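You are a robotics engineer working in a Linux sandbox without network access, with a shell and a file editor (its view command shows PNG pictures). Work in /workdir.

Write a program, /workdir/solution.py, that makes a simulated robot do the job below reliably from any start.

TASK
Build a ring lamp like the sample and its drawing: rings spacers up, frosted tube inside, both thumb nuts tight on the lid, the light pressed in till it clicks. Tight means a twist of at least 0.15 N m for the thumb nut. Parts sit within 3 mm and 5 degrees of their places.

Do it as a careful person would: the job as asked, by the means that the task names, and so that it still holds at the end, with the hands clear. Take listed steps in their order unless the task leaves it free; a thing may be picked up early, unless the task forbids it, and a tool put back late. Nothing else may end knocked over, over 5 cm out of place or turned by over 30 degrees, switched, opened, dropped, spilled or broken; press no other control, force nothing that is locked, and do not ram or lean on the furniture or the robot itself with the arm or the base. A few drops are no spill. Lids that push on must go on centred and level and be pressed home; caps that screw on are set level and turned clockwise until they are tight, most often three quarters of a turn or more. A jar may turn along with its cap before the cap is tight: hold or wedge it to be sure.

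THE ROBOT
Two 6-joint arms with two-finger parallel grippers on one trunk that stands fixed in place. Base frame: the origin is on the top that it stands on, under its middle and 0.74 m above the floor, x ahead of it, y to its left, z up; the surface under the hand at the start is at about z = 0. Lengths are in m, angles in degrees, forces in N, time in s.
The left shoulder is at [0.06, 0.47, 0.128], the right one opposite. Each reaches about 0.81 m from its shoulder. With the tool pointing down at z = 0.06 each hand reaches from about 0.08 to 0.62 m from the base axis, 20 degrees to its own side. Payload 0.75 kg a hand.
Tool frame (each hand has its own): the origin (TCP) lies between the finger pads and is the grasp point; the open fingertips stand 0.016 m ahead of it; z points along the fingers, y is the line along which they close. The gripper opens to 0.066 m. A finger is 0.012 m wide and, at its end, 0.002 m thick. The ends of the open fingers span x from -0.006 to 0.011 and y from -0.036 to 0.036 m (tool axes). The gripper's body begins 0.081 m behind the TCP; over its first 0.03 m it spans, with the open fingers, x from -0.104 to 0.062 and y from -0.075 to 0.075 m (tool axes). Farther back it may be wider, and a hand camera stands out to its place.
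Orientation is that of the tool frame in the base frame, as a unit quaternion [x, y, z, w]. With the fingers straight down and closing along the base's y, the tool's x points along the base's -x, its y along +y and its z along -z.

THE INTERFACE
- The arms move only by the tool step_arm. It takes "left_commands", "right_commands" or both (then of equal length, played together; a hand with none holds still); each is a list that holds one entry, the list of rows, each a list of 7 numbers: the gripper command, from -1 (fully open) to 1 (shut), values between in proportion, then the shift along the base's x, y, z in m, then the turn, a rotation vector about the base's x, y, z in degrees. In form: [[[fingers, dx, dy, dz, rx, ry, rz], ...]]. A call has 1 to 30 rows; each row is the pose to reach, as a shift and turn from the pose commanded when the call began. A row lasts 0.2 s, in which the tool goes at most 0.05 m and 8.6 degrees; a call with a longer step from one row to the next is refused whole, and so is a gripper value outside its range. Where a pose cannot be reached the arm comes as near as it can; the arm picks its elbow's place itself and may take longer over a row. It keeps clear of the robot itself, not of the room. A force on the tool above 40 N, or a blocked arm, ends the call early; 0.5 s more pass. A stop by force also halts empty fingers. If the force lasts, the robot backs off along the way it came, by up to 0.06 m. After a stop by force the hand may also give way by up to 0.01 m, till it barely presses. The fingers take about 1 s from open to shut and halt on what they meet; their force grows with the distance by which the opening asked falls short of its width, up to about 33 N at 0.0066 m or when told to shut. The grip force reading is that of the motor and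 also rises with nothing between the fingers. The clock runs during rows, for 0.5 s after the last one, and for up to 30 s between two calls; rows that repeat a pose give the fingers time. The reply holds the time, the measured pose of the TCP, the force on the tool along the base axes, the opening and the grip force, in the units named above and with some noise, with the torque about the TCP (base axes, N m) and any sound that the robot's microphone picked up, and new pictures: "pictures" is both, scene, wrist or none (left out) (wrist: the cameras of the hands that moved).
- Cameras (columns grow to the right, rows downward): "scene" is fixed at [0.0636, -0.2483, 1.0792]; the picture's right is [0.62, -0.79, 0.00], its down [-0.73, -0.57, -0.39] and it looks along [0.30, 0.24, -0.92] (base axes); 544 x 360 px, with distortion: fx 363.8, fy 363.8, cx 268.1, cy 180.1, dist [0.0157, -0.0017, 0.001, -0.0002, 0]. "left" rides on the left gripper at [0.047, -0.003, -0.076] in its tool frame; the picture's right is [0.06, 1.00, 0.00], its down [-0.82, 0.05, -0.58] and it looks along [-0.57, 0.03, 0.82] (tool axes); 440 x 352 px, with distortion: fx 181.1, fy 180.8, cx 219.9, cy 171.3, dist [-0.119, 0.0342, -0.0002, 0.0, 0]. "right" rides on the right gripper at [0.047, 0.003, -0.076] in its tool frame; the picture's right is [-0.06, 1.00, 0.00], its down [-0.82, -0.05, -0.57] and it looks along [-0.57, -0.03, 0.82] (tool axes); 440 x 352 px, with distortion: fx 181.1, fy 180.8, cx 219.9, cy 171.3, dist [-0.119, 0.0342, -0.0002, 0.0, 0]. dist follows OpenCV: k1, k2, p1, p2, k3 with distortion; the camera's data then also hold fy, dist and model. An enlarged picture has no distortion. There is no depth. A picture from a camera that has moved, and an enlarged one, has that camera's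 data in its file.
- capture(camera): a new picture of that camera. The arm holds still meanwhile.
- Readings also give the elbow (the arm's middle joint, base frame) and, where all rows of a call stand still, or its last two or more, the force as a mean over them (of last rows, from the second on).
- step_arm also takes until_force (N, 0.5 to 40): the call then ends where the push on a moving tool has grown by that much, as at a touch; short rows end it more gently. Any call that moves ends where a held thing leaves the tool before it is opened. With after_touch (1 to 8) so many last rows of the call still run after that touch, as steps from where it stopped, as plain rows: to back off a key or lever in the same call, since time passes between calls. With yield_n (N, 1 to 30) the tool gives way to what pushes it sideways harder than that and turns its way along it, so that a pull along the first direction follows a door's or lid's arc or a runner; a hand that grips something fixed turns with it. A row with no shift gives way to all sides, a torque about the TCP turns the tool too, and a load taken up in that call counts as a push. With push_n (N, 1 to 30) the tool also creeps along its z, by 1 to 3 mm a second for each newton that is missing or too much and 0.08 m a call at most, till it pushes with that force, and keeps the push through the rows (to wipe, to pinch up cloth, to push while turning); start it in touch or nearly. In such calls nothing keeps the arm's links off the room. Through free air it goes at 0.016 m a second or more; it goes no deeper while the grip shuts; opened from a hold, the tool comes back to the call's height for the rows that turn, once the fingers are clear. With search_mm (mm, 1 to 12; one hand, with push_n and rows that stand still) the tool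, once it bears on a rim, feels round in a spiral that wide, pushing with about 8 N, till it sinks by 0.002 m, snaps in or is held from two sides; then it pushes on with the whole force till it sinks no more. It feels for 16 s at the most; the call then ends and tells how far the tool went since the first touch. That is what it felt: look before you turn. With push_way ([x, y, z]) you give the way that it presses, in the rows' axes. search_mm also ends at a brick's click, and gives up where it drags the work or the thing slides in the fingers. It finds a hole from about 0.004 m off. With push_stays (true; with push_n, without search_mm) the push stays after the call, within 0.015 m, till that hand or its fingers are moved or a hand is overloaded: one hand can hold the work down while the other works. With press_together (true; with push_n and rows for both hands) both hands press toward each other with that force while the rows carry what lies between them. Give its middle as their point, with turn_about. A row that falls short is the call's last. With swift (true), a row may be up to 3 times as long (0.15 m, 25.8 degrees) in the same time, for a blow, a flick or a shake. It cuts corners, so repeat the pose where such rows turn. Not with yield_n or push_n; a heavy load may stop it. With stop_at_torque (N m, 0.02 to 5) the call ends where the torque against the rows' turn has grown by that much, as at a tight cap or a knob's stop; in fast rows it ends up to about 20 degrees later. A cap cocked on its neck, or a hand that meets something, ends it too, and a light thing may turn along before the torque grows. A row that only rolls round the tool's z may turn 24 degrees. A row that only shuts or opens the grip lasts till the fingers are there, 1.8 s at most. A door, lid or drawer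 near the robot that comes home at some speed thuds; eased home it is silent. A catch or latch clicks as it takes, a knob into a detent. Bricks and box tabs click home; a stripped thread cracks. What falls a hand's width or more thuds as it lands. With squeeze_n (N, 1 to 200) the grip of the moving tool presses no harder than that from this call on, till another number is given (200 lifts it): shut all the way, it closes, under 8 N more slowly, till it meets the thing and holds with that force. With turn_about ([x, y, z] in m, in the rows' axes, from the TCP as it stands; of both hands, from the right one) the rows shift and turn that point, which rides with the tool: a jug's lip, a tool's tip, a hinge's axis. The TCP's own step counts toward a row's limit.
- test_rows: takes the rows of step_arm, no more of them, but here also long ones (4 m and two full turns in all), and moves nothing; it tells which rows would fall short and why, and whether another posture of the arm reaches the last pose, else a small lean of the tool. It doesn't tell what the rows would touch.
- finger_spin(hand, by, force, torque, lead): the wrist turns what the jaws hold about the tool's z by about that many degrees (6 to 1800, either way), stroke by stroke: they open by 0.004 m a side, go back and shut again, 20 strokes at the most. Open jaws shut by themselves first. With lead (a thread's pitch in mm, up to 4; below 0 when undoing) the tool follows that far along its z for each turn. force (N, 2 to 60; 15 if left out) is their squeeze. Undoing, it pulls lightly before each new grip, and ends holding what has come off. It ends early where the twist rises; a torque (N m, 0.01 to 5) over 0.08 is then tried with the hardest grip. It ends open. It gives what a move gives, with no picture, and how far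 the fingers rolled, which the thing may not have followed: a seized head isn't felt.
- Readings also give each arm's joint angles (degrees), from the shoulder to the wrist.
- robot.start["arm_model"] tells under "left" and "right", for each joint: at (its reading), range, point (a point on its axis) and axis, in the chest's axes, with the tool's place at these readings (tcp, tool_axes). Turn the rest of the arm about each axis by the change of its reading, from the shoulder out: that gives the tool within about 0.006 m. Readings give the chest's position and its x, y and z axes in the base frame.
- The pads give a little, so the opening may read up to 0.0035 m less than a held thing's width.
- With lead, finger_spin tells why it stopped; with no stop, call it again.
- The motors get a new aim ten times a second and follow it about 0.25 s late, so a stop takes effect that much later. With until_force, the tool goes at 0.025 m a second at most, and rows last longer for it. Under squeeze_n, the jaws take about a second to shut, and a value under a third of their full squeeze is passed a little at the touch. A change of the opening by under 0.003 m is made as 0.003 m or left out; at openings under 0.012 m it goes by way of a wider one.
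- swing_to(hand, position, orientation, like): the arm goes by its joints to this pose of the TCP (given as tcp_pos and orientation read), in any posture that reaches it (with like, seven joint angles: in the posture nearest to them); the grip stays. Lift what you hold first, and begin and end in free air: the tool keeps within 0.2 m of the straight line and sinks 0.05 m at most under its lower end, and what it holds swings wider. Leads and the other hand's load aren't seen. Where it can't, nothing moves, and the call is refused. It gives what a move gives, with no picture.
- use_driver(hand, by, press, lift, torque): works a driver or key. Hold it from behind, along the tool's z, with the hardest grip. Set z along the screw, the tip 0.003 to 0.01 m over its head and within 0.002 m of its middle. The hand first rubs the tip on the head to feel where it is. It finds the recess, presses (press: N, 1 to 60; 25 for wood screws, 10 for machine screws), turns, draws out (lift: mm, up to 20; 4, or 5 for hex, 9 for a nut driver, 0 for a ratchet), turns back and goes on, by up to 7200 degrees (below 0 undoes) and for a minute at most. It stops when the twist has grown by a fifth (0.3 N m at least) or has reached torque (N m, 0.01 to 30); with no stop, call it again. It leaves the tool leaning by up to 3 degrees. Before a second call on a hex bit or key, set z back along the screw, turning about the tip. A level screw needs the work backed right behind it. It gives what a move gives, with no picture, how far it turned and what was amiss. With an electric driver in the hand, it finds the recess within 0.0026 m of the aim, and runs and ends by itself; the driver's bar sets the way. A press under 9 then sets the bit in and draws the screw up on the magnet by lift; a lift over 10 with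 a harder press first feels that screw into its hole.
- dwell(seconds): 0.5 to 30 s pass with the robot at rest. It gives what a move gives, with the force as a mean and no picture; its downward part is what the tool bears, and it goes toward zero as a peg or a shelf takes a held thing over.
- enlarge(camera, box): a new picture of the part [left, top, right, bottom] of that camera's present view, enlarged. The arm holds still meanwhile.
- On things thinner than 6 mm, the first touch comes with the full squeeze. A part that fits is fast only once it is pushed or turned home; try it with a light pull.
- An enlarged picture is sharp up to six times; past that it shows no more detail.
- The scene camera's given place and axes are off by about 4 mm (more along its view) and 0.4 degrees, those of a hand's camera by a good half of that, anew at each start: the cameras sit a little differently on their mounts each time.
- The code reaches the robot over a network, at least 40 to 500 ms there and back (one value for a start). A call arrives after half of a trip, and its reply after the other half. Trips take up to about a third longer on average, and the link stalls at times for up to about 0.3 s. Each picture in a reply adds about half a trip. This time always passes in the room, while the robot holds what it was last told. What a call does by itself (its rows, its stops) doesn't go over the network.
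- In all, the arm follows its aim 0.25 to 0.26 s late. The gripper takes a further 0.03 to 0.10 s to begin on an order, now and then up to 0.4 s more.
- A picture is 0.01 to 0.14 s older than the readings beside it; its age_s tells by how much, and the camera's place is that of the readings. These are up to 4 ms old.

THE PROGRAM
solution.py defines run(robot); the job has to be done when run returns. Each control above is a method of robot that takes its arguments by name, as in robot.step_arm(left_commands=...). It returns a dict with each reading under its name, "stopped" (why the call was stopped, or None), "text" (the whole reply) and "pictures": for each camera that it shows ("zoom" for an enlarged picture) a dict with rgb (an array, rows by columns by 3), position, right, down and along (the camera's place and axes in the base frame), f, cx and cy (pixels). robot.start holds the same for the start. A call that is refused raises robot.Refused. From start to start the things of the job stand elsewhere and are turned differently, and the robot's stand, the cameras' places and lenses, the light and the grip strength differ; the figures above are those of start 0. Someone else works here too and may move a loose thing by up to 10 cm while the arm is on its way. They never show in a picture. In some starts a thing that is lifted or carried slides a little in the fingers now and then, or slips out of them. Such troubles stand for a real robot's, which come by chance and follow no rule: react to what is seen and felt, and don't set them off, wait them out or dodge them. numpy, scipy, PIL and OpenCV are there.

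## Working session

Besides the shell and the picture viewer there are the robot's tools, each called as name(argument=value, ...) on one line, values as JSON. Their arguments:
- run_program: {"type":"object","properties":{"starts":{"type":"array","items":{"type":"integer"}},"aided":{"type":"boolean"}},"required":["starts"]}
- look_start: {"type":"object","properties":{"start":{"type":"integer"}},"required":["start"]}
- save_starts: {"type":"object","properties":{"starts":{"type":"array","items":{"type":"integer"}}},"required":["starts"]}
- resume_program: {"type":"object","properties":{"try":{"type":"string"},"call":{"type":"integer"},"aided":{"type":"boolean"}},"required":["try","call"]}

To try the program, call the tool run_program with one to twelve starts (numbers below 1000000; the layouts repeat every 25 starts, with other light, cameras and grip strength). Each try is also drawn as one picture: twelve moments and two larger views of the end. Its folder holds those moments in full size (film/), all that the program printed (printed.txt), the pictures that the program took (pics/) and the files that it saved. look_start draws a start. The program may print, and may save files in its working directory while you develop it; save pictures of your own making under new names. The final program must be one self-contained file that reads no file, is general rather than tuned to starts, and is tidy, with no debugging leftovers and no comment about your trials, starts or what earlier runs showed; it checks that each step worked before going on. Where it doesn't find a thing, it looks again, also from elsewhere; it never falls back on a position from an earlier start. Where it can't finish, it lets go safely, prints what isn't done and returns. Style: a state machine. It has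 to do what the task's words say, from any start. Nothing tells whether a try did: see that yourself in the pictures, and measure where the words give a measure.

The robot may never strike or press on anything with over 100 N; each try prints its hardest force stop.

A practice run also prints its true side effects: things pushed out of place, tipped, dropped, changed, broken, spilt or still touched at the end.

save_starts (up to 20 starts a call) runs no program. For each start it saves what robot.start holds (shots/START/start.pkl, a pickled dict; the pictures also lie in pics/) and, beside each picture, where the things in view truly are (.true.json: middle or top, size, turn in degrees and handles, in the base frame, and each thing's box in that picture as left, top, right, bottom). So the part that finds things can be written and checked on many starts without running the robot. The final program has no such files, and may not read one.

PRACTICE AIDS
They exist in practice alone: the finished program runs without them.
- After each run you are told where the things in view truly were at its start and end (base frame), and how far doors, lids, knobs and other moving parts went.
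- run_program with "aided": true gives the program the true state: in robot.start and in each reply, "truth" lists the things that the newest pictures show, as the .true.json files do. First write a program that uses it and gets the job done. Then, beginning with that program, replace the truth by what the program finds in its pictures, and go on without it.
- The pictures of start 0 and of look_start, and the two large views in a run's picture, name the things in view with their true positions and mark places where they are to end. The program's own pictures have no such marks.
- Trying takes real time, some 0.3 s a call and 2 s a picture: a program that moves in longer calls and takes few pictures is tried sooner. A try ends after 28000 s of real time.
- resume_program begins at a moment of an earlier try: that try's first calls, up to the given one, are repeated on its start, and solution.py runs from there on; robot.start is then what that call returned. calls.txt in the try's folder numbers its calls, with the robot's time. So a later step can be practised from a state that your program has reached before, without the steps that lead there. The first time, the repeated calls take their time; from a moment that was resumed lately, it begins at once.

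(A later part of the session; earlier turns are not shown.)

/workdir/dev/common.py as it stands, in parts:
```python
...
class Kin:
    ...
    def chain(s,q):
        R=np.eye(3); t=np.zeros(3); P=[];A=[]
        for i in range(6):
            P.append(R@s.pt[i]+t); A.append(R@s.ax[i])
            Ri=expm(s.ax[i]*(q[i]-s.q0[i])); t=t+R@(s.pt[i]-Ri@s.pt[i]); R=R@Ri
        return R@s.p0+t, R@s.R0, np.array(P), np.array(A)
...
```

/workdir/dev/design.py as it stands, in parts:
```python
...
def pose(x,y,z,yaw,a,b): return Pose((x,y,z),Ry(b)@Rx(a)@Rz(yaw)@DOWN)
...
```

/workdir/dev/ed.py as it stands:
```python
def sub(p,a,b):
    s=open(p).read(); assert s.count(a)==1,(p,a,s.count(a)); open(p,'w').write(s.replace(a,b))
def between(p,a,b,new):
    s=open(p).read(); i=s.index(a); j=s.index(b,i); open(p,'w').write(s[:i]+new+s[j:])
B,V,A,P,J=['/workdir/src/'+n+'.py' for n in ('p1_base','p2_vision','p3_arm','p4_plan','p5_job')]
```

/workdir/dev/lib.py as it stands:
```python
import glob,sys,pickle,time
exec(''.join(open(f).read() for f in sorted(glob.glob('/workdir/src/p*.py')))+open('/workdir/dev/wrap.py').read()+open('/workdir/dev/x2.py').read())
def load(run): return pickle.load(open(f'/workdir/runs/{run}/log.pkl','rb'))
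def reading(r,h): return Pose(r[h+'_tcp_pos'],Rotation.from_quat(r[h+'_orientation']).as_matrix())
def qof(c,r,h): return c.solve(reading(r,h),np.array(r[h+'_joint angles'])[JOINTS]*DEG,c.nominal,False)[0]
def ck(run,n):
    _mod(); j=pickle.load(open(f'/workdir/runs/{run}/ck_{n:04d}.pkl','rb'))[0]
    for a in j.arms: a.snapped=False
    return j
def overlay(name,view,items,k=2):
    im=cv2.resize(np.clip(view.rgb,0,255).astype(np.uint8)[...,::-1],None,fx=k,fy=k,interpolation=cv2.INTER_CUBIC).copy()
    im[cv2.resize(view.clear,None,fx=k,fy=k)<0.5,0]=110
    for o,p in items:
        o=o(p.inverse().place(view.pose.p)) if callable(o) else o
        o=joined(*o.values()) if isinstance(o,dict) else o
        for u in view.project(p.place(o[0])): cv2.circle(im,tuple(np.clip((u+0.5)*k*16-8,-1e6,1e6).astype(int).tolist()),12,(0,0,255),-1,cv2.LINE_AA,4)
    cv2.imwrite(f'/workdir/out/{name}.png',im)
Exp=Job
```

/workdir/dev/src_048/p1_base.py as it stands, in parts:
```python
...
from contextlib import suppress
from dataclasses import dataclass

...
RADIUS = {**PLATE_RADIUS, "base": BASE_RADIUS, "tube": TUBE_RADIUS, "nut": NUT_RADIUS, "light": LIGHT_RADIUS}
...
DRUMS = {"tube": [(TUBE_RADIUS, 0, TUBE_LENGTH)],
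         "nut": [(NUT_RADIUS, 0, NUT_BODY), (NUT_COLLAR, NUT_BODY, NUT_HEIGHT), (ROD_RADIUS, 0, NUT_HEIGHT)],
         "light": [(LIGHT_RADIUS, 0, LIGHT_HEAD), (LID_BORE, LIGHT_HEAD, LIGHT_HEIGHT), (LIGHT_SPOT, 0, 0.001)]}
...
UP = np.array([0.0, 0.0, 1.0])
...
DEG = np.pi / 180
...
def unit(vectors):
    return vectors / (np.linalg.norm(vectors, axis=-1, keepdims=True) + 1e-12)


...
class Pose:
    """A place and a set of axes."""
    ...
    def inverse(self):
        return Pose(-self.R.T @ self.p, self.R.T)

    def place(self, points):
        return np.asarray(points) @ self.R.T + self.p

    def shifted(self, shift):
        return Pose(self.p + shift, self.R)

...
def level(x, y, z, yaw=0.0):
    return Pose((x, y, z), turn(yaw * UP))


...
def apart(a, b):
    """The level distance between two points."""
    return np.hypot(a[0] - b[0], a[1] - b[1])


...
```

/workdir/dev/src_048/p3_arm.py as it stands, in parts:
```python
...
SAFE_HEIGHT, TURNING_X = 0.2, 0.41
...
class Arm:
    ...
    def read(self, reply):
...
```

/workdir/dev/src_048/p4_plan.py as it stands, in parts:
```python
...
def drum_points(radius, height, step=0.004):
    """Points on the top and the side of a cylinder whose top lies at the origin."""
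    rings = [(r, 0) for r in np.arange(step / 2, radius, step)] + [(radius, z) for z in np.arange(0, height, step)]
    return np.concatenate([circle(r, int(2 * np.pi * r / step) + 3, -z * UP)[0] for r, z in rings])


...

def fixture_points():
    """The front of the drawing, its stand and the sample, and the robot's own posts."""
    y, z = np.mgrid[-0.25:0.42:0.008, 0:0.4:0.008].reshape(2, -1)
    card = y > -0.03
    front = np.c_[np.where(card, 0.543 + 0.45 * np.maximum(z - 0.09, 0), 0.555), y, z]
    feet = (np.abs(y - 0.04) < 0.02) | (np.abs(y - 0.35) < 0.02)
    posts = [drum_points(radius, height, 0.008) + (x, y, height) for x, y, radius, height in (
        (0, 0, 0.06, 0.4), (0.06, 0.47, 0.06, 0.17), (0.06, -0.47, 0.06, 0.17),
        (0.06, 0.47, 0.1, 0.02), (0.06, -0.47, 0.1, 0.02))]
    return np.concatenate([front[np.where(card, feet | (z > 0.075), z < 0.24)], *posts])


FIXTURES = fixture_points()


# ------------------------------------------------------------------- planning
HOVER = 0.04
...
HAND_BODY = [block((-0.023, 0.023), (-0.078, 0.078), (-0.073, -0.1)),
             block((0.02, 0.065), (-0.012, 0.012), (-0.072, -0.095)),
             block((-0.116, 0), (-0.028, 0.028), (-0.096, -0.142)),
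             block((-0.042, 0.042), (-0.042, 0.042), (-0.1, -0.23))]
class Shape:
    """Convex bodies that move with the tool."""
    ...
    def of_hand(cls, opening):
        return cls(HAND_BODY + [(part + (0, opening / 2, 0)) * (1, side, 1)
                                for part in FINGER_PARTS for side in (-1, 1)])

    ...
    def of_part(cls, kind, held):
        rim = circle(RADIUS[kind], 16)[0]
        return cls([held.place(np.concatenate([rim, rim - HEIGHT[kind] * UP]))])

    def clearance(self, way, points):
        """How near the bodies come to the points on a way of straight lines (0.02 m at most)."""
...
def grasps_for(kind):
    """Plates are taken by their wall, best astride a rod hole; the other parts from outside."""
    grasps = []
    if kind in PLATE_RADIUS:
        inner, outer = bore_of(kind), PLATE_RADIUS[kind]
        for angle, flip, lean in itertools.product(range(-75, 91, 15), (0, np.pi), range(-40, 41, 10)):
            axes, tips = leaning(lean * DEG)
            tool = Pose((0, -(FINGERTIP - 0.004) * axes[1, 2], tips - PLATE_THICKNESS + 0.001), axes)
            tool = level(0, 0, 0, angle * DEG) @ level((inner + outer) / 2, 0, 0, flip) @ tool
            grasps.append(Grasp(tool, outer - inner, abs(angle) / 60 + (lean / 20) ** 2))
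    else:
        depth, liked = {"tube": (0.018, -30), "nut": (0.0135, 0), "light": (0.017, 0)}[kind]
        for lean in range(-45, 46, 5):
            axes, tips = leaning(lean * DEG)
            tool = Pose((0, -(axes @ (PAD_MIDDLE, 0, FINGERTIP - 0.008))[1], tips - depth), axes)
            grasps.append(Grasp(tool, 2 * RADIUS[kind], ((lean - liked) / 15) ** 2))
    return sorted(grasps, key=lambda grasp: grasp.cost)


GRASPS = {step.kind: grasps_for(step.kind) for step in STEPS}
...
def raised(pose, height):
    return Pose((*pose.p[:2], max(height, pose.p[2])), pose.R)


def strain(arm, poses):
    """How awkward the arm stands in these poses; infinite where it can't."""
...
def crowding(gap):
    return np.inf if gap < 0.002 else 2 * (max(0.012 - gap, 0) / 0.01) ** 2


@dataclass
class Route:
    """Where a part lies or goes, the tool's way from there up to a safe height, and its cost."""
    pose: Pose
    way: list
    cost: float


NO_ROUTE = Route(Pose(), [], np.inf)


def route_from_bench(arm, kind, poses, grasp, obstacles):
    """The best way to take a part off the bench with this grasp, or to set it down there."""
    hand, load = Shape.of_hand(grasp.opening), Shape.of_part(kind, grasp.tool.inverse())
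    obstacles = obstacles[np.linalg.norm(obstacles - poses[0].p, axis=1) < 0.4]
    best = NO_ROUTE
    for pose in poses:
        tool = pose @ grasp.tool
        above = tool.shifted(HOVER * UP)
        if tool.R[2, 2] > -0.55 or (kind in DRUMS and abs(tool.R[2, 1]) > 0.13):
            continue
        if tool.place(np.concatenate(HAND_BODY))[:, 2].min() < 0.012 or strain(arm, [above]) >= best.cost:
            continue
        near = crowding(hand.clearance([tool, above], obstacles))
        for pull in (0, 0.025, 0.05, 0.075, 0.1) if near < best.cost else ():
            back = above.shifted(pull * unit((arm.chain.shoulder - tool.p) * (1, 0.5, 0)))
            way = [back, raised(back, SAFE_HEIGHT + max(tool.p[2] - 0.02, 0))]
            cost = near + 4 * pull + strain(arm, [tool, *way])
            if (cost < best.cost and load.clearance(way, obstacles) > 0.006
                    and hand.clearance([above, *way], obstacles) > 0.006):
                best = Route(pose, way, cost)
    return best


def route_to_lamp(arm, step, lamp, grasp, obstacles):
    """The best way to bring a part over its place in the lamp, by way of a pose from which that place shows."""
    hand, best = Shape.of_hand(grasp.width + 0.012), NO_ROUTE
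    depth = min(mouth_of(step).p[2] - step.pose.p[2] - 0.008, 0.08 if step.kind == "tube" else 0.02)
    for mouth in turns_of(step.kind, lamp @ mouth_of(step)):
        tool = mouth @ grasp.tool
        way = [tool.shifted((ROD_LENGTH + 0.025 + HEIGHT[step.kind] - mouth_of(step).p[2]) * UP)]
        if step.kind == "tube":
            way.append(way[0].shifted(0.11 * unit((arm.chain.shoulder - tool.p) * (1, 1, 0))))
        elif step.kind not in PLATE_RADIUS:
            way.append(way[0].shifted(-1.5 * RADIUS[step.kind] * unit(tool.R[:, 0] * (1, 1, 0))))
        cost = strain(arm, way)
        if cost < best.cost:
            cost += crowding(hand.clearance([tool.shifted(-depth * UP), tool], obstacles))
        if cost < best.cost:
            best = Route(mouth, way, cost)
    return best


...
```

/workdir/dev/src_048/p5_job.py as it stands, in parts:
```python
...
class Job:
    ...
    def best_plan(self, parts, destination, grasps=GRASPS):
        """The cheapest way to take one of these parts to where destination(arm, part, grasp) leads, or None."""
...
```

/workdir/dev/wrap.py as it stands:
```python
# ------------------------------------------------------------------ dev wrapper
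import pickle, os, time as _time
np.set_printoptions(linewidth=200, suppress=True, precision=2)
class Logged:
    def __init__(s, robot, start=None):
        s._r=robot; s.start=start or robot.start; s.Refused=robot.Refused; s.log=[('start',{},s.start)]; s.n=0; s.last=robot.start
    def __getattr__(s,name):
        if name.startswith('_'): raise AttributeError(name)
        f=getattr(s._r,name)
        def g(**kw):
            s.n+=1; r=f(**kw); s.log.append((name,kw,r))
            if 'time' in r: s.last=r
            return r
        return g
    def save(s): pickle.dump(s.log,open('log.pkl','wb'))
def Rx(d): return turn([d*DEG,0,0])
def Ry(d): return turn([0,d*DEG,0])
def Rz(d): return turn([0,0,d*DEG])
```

View /workdir/out/m.png

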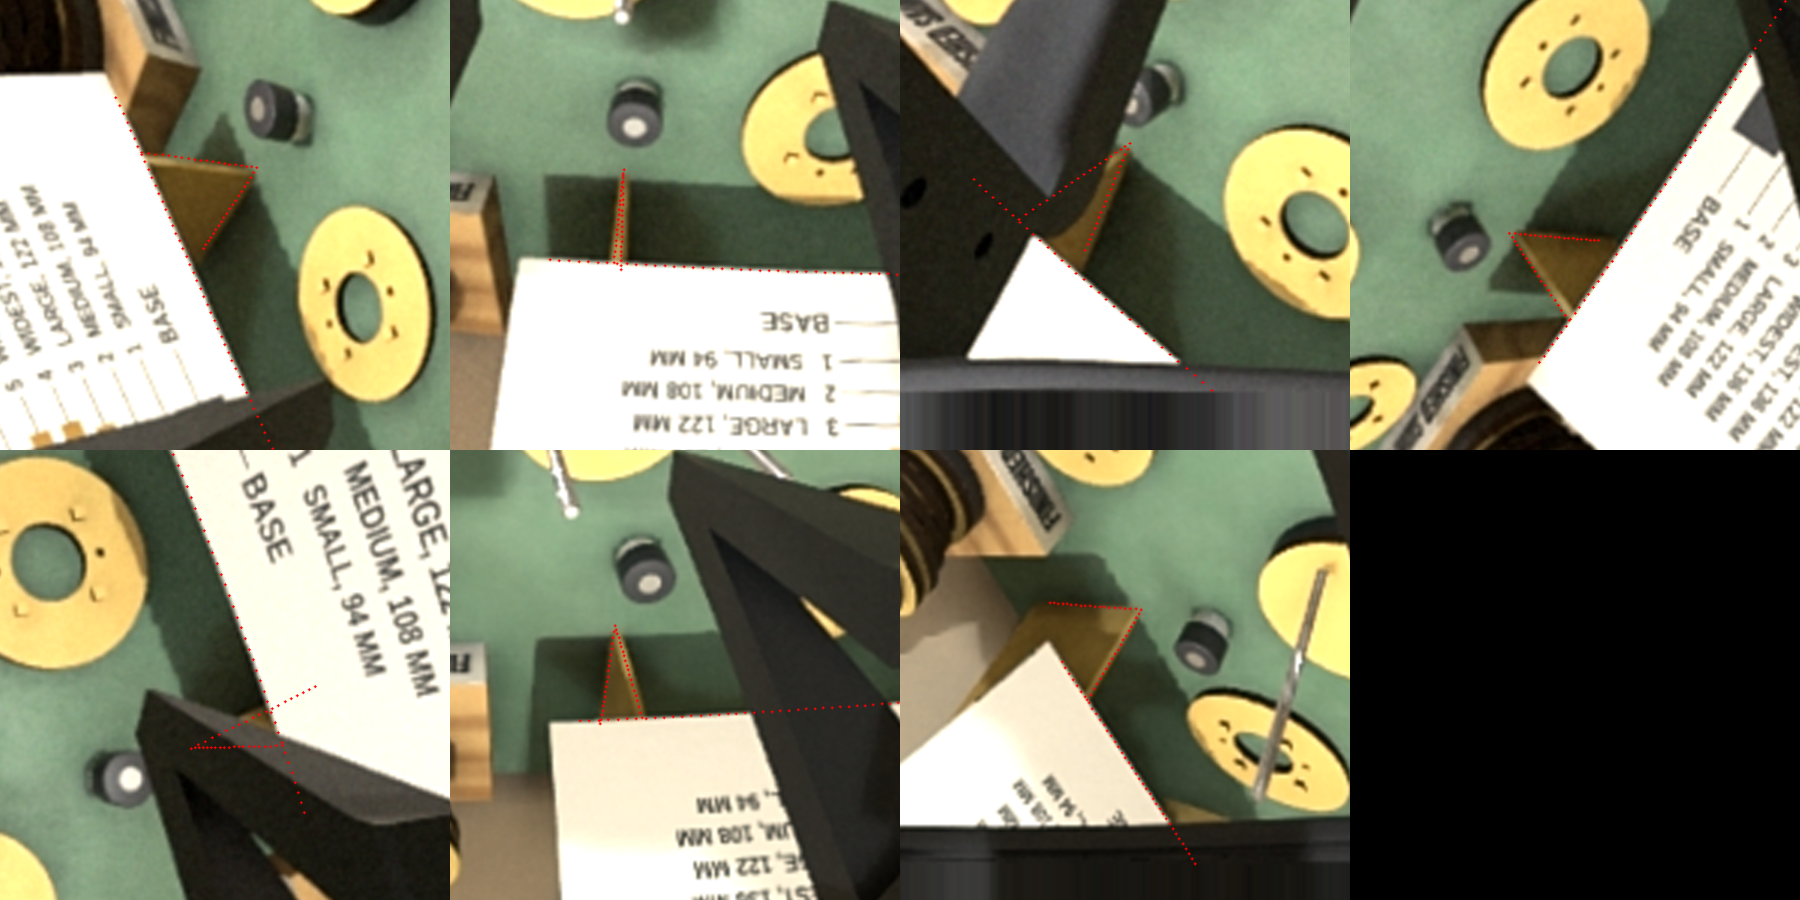

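```bash
cd /workdir; ls dev/*.py | tr '\n' ' '; ls shots | tr '\n' ' '; cat > dev/mc.py <<'EOF'
import sys; A=sys.argv[1:]; sys.argv=['x']; __name__='<run_path>'; exec(open('/workdir/dev/lib.py').read())
import os,copy
def note(*a): pass
def first_job(run):
    cks=sorted(int(f[3:7]) for f in os.listdir(f'runs/{run}') if f.startswith('ck_')); return ck(run,cks[0])
def any_plan(j,part):
    return j.best_plan([part],j.to_free_spot)
if A:
    kind=A[0]
    for run in A[1:]:
        j=first_job(run)
        parts=[p for p in j.loose if p.kind==kind]; part=max(parts,key=lambda p:p.pose.p[0]*(p.pose.p[1]>0 or kind=='light')); p0=part.pose
        print(run,kind,p0.p)
        ys=np.arange(-0.08,0.13,0.02) if kind=='light' else p0.p[1]+np.arange(-0.06,0.07,0.03)
        print('      ',' '.join(f'{y:9.2f}' for y in ys))
        for x in (np.arange(0.51,0.595,0.02) if kind=='light' else np.arange(0.51,0.595,0.02)):
            row=[]
            for y in ys:
                part.pose=Pose((x,y,p0.p[2]),p0.R); r=RADIUS[kind]
                if (x+r>0.543 and (abs(y-0.04)<r+0.003 or abs(y-0.35)<r+0.003) and np.hypot(max(0.543-x,0),min(abs(y-0.04),abs(y-0.35)))<r+0.003) or (x+r>0.555 and y-r<-0.055) or any(apart(o.pose.p,part.pose.p)<r+RADIUS[o.kind] for o in j.loose if o is not part): row.append('    #    '); continue
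                t0=time.time(); pl=any_plan(j,part)
                row.append(f'{pl.arm.hand[0]}{np.arccos(-(pl.source.pose@pl.grasp.tool).R[2,2])/DEG:2.0f}{"b" if getattr(pl.source,"back",UP)[2]<0.99 else " "}/{time.time()-t0:3.0f}s' if pl else f'  -- {time.time()-t0:3.0f}s')
            print(f'{x:6.2f}',' '.join(row),flush=True)
EOF
(OMP_NUM_THREADS=1 timeout 500 python dev/mc.py light 048_start34 > /tmp/a.txt & OMP_NUM_THREADS=1 timeout 500 python dev/mc.py widest 048_start34 > /tmp/b.txt; wait); cat /tmp/a.txt /tmp/b.txt
```

```text
dev/a2.py dev/a3.py dev/a4.py dev/a5.py dev/a6.py dev/a7.py dev/a8.py dev/ba.py dev/col.py dev/common.py dev/cov.py dev/crop.py dev/d1.py dev/d2.py dev/d3.py dev/design.py dev/drop.py dev/drop2.py dev/e1.py dev/e10.py dev/e2.py dev/e3.py dev/e4.py dev/e5.py dev/e6.py dev/e7.py dev/e8.py dev/e9.py dev/ed.py dev/f1.py dev/f2.py dev/f3.py dev/f4.py dev/f5.py dev/f6.py dev/f7.py dev/fit1.py dev/fit2.py dev/fit3.py dev/fm.py dev/fric.py dev/l1.py dev/l9.py dev/layouts.py dev/lib.py dev/m1.py dev/m2.py dev/m3.py dev/m4.py dev/mont.py dev/moved.py dev/n1.py dev/n2.py dev/n3.py dev/n4.py dev/n5.py dev/n6.py dev/n7.py dev/nuts.py dev/r.py dev/r_old.py dev/s1.py dev/s2.py dev/slips.py dev/survey.py dev/t1.py dev/t2.py dev/tb.py dev/tc.py dev/tc2.py dev/tp.py dev/tp2.py dev/u1.py dev/u10.py dev/u11.py dev/u2.py dev/u3.py dev/u4.py dev/u5.py dev/u6.py dev/u7.py dev/u8.py dev/u9.py dev/v1.py dev/v2.py dev/v3.py dev/v4.py dev/v5.py dev/v6.py dev/vis0.py dev/w1.py dev/w10.py dev/w2.py dev/w3.py dev/w4.py dev/w5.py dev/w6.py dev/w7.py dev/w8.py dev/w9.py dev/wrap.py dev/x1.py dev/x2.py dev/z9.py 0 1 10 11 12 13 14 15 16 17 18 19 2 20 21 22 23 24 3 4 5 6 7 8 9 048_start34 light [0.48 0.05 0.04]
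           -0.08     -0.06     -0.04     -0.02      0.00      0.02      0.04      0.06      0.08      0.10      0.12
  0.51     #     r20 /  2s r20 /  2s r25 /  2s r25 /  4s l30 /  3s l15 /  2s l20 /  2s l15 /  2s l15 /  2s     #    
  0.53 r30 /  1s r30 /  1s r30 /  1s r25 /  2s   --   1s   --   1s     #       --   1s   --   2s l25 /  1s     #    
  0.55     #         #         #       --   1s   --   1s     #         #         #       --   1s   --   1s   --   1s
  0.57     #         #         #       --   1s   --   1s     #         #         #       --   1s   --   1s   --   1s
  0.59     #         #         #       --   0s   --   0s     #         #         #       --   0s   --   1s   --   1s
048_start34 widest [0.49 0.19 0.01]
            0.13      0.16      0.19      0.22      0.25
  0.51 l10 /  4s l20 /  5s l10 /  5s l10 /  5s l10 /  4s
  0.53 l30 /  2s l30 /  3s l30 /  3s l30 /  3s l30 /  3s
  0.55   --   2s   --   2s   --   2s   --   2s   --   2s
  0.57   --   2s   --   2s   --   2s   --   2s   --   2s
  0.59   --   1s   --   2s   --   2s   --   2s   --   2s
```

```bash
cd /workdir; cat > /tmp/e.py <<'EOF'
exec(open('/workdir/dev/ed.py').read())
between(P,'def fixture_points(','FIXTURES = ','''def fixture_points():
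    """The front of the drawing and of the sample, the drawing's feet, and the robot's own posts."""
    y, z = np.mgrid[-0.25:0.42:0.008, 0.004:0.4:0.008].reshape(2, -1)
    card = y > -0.04
    front = np.c_[np.where(card, 0.541 + 0.45 * (z - 0.084), 0.555), y, z][np.where(card, z > 0.08, z < 0.24)]
    sides = [np.mgrid[0.541:0.63:0.008, y - 0.008:y + 0.009:0.008, 0.004:0.09:0.008].reshape(3, -1).T
             for y in (0.04, 0.35)]
    sides.append(np.mgrid[0.555:0.63:0.008, -0.048:-0.04:0.008, 0.004:0.09:0.008].reshape(3, -1).T)
    posts = [drum_points(radius, height, 0.008) + (x, y, height) for x, y, radius, height in (
        (0, 0, 0.06, 0.4), (0.06, 0.47, 0.06, 0.17), (0.06, -0.47, 0.06, 0.17),
        (0.06, 0.47, 0.1, 0.02), (0.06, -0.47, 0.1, 0.02))]
    return np.concatenate([front, *sides, *posts])


''')
sub(P,'(0, np.pi), range(-40, 41, 10)):','(0, np.pi), (-45, *range(-40, 41, 10), 45)):')
sub(P,'for lean in range(-45, 46, 5):','for lean in range(-60, 61, 5):')
between(P,'class Route:','NO_ROUTE','''class Route:
    """Where a part lies or goes, the tool's way from there up to a safe height, its cost and how it sets out."""
    pose: Pose
    way: list
    cost: float
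    back: np.ndarray = field(default_factory=UP.copy)


''')
sub(B,'import dataclass','import dataclass, field')
between(P,'def route_from_bench(','def route_to_lamp(','''def route_from_bench(arm, kind, poses, grasp, obstacles):
    """The best way to take a part off the bench with this grasp, or to set it down there.

    It sets out straight up or, from under something, backward along the fingers.
    """
    hand, load = Shape.of_hand(grasp.opening), Shape.of_part(kind, grasp.tool.inverse())
    obstacles = obstacles[np.linalg.norm(obstacles - poses[0].p, axis=1) < 0.4]
    best = NO_ROUTE
    for slanting, pose in itertools.product((False, True), poses):
        tool = pose @ grasp.tool
        if tool.R[2, 2] > -0.45 or (kind in DRUMS and abs(tool.R[2, 1]) > 0.13) or (slanting and best.cost < 2):
            continue
        back = -tool.R[:, 2] if slanting else UP
        above = tool.shifted(HOVER * back)
        if tool.place(np.concatenate(HAND_BODY))[:, 2].min() < 0.012 or strain(arm, [above]) >= best.cost:
            continue
        near = slanting + crowding(hand.clearance([tool, above], obstacles))
        for pull in (0, 0.025, 0.05, 0.075, 0.1) if near < best.cost else ():
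            clear = above.shifted(pull * unit((back if slanting else arm.chain.shoulder - tool.p) * (1, 0.5, 0)))
            way = [clear, raised(clear, SAFE_HEIGHT + max(tool.p[2] - 0.02, 0))]
            cost = near + 4 * pull + strain(arm, [tool, *way])
            if (cost < best.cost and load.clearance(way, obstacles) > 0.006
                    and hand.clearance([above, *way], obstacles) > 0.006):
                best = Route(pose, way, cost, back)
    return best


''')
EOF
python /tmp/e.py; (OMP_NUM_THREADS=1 timeout 500 python dev/mc.py light 048_start34 > /tmp/a.txt & OMP_NUM_THREADS=1 timeout 500 python dev/mc.py widest 048_start34 > /tmp/b.txt; wait); cat /tmp/a.txt /tmp/b.txt
```

```text
048_start34 light [0.48 0.05 0.04]
           -0.08     -0.06     -0.04     -0.02      0.00      0.02      0.04      0.06      0.08      0.10      0.12
  0.51     #     r20 /  3s r20 /  3s r25 /  3s r25 /  3s l25 /  4s l20 /  3s l20 /  2s l15 /  2s l15 /  3s     #    
  0.53 r30 /  2s r30 /  2s r30 /  2s r25 /  3s r35b/  4s r35b/  2s     #     l30b/  3s l30b/  3s l25 /  2s     #    
  0.55     #         #         #       --   2s   --   2s     #         #         #       --   2s l35b/  3s l35b/  3s
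  0.57     #         #         #       --   1s   --   1s     #         #         #       --   1s   --   2s   --   2s
  0.59     #         #         #       --   1s   --   1s     #         #         #       --   1s   --   1s   --   1s
048_start34 widest [0.49 0.19 0.01]
            0.13      0.16      0.19      0.22      0.25
  0.51 l20 /  5s l20 /  5s l20 /  6s l20 /  5s l20 /  5s
  0.53 l30 /  3s l30 /  4s l30 /  5s l30 /  5s l30 /  5s
  0.55 l40b/  4s l40b/  5s l40b/  6s l40b/  6s l40b/  6s
  0.57   --   2s l45b/  3s l45b/  3s l45b/  3s l45b/  3s
  0.59   --   2s   --   2s   --   3s   --   3s   --   3s
```

```bash
cd /workdir; cat > /tmp/d.py <<'EOF'
import sys; sys.argv=['x']; exec(open('/workdir/dev/mc.py').read())
j=first_job('048_start34'); part=[p for p in j.loose if p.kind=='light'][0]; part.pose=level(0.5625,0.082,0.036)
obs=j.obstacles(but=part); arm=j.arms[0]
for g in GRASPS['light']:
  for pose in [part.pose@level(0,0,0,a*DEG) for a in range(0,360,5)]:
    tool=pose@g.tool; b=-tool.R[:,2]; lean=np.arccos(b[2])/DEG; bearing=np.arctan2(-b[1],-b[0])/DEG
    if lean<34 or abs(bearing)>31: continue
    low=tool.place(np.concatenate(HAND_BODY))[:,2].min()
    if low<0.005: continue
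    way=[tool,tool.shifted(HOVER*b)]
    c=[Shape.of_hand(o).clearance(way,obs)*1e3 for o in (0.054,0.046)]
    if c[1]>-1: print(round(lean),round(bearing),'camup' if tool.R[2,0]>0 else 'camdown',round(low*1e3),np.round(c,1),round(strain(arm,way),2),round(strain(j.arms[1],way),2))
EOF
python /tmp/d.py
```

```text
55 -15 camdown 21 [-1.6  1.4] 0.63 inf
55 -10 camdown 21 [-3.5  0.3] 0.57 inf
60 -25 camdown 12 [0.2 0.2] 1.32 inf
60 -20 camdown 12 [1.1 2.7] 1.07 inf
60 -15 camdown 12 [-0.2  2.5] 0.91 inf
60 -10 camdown 12 [-2.1  0.6] 0.79 inf
```

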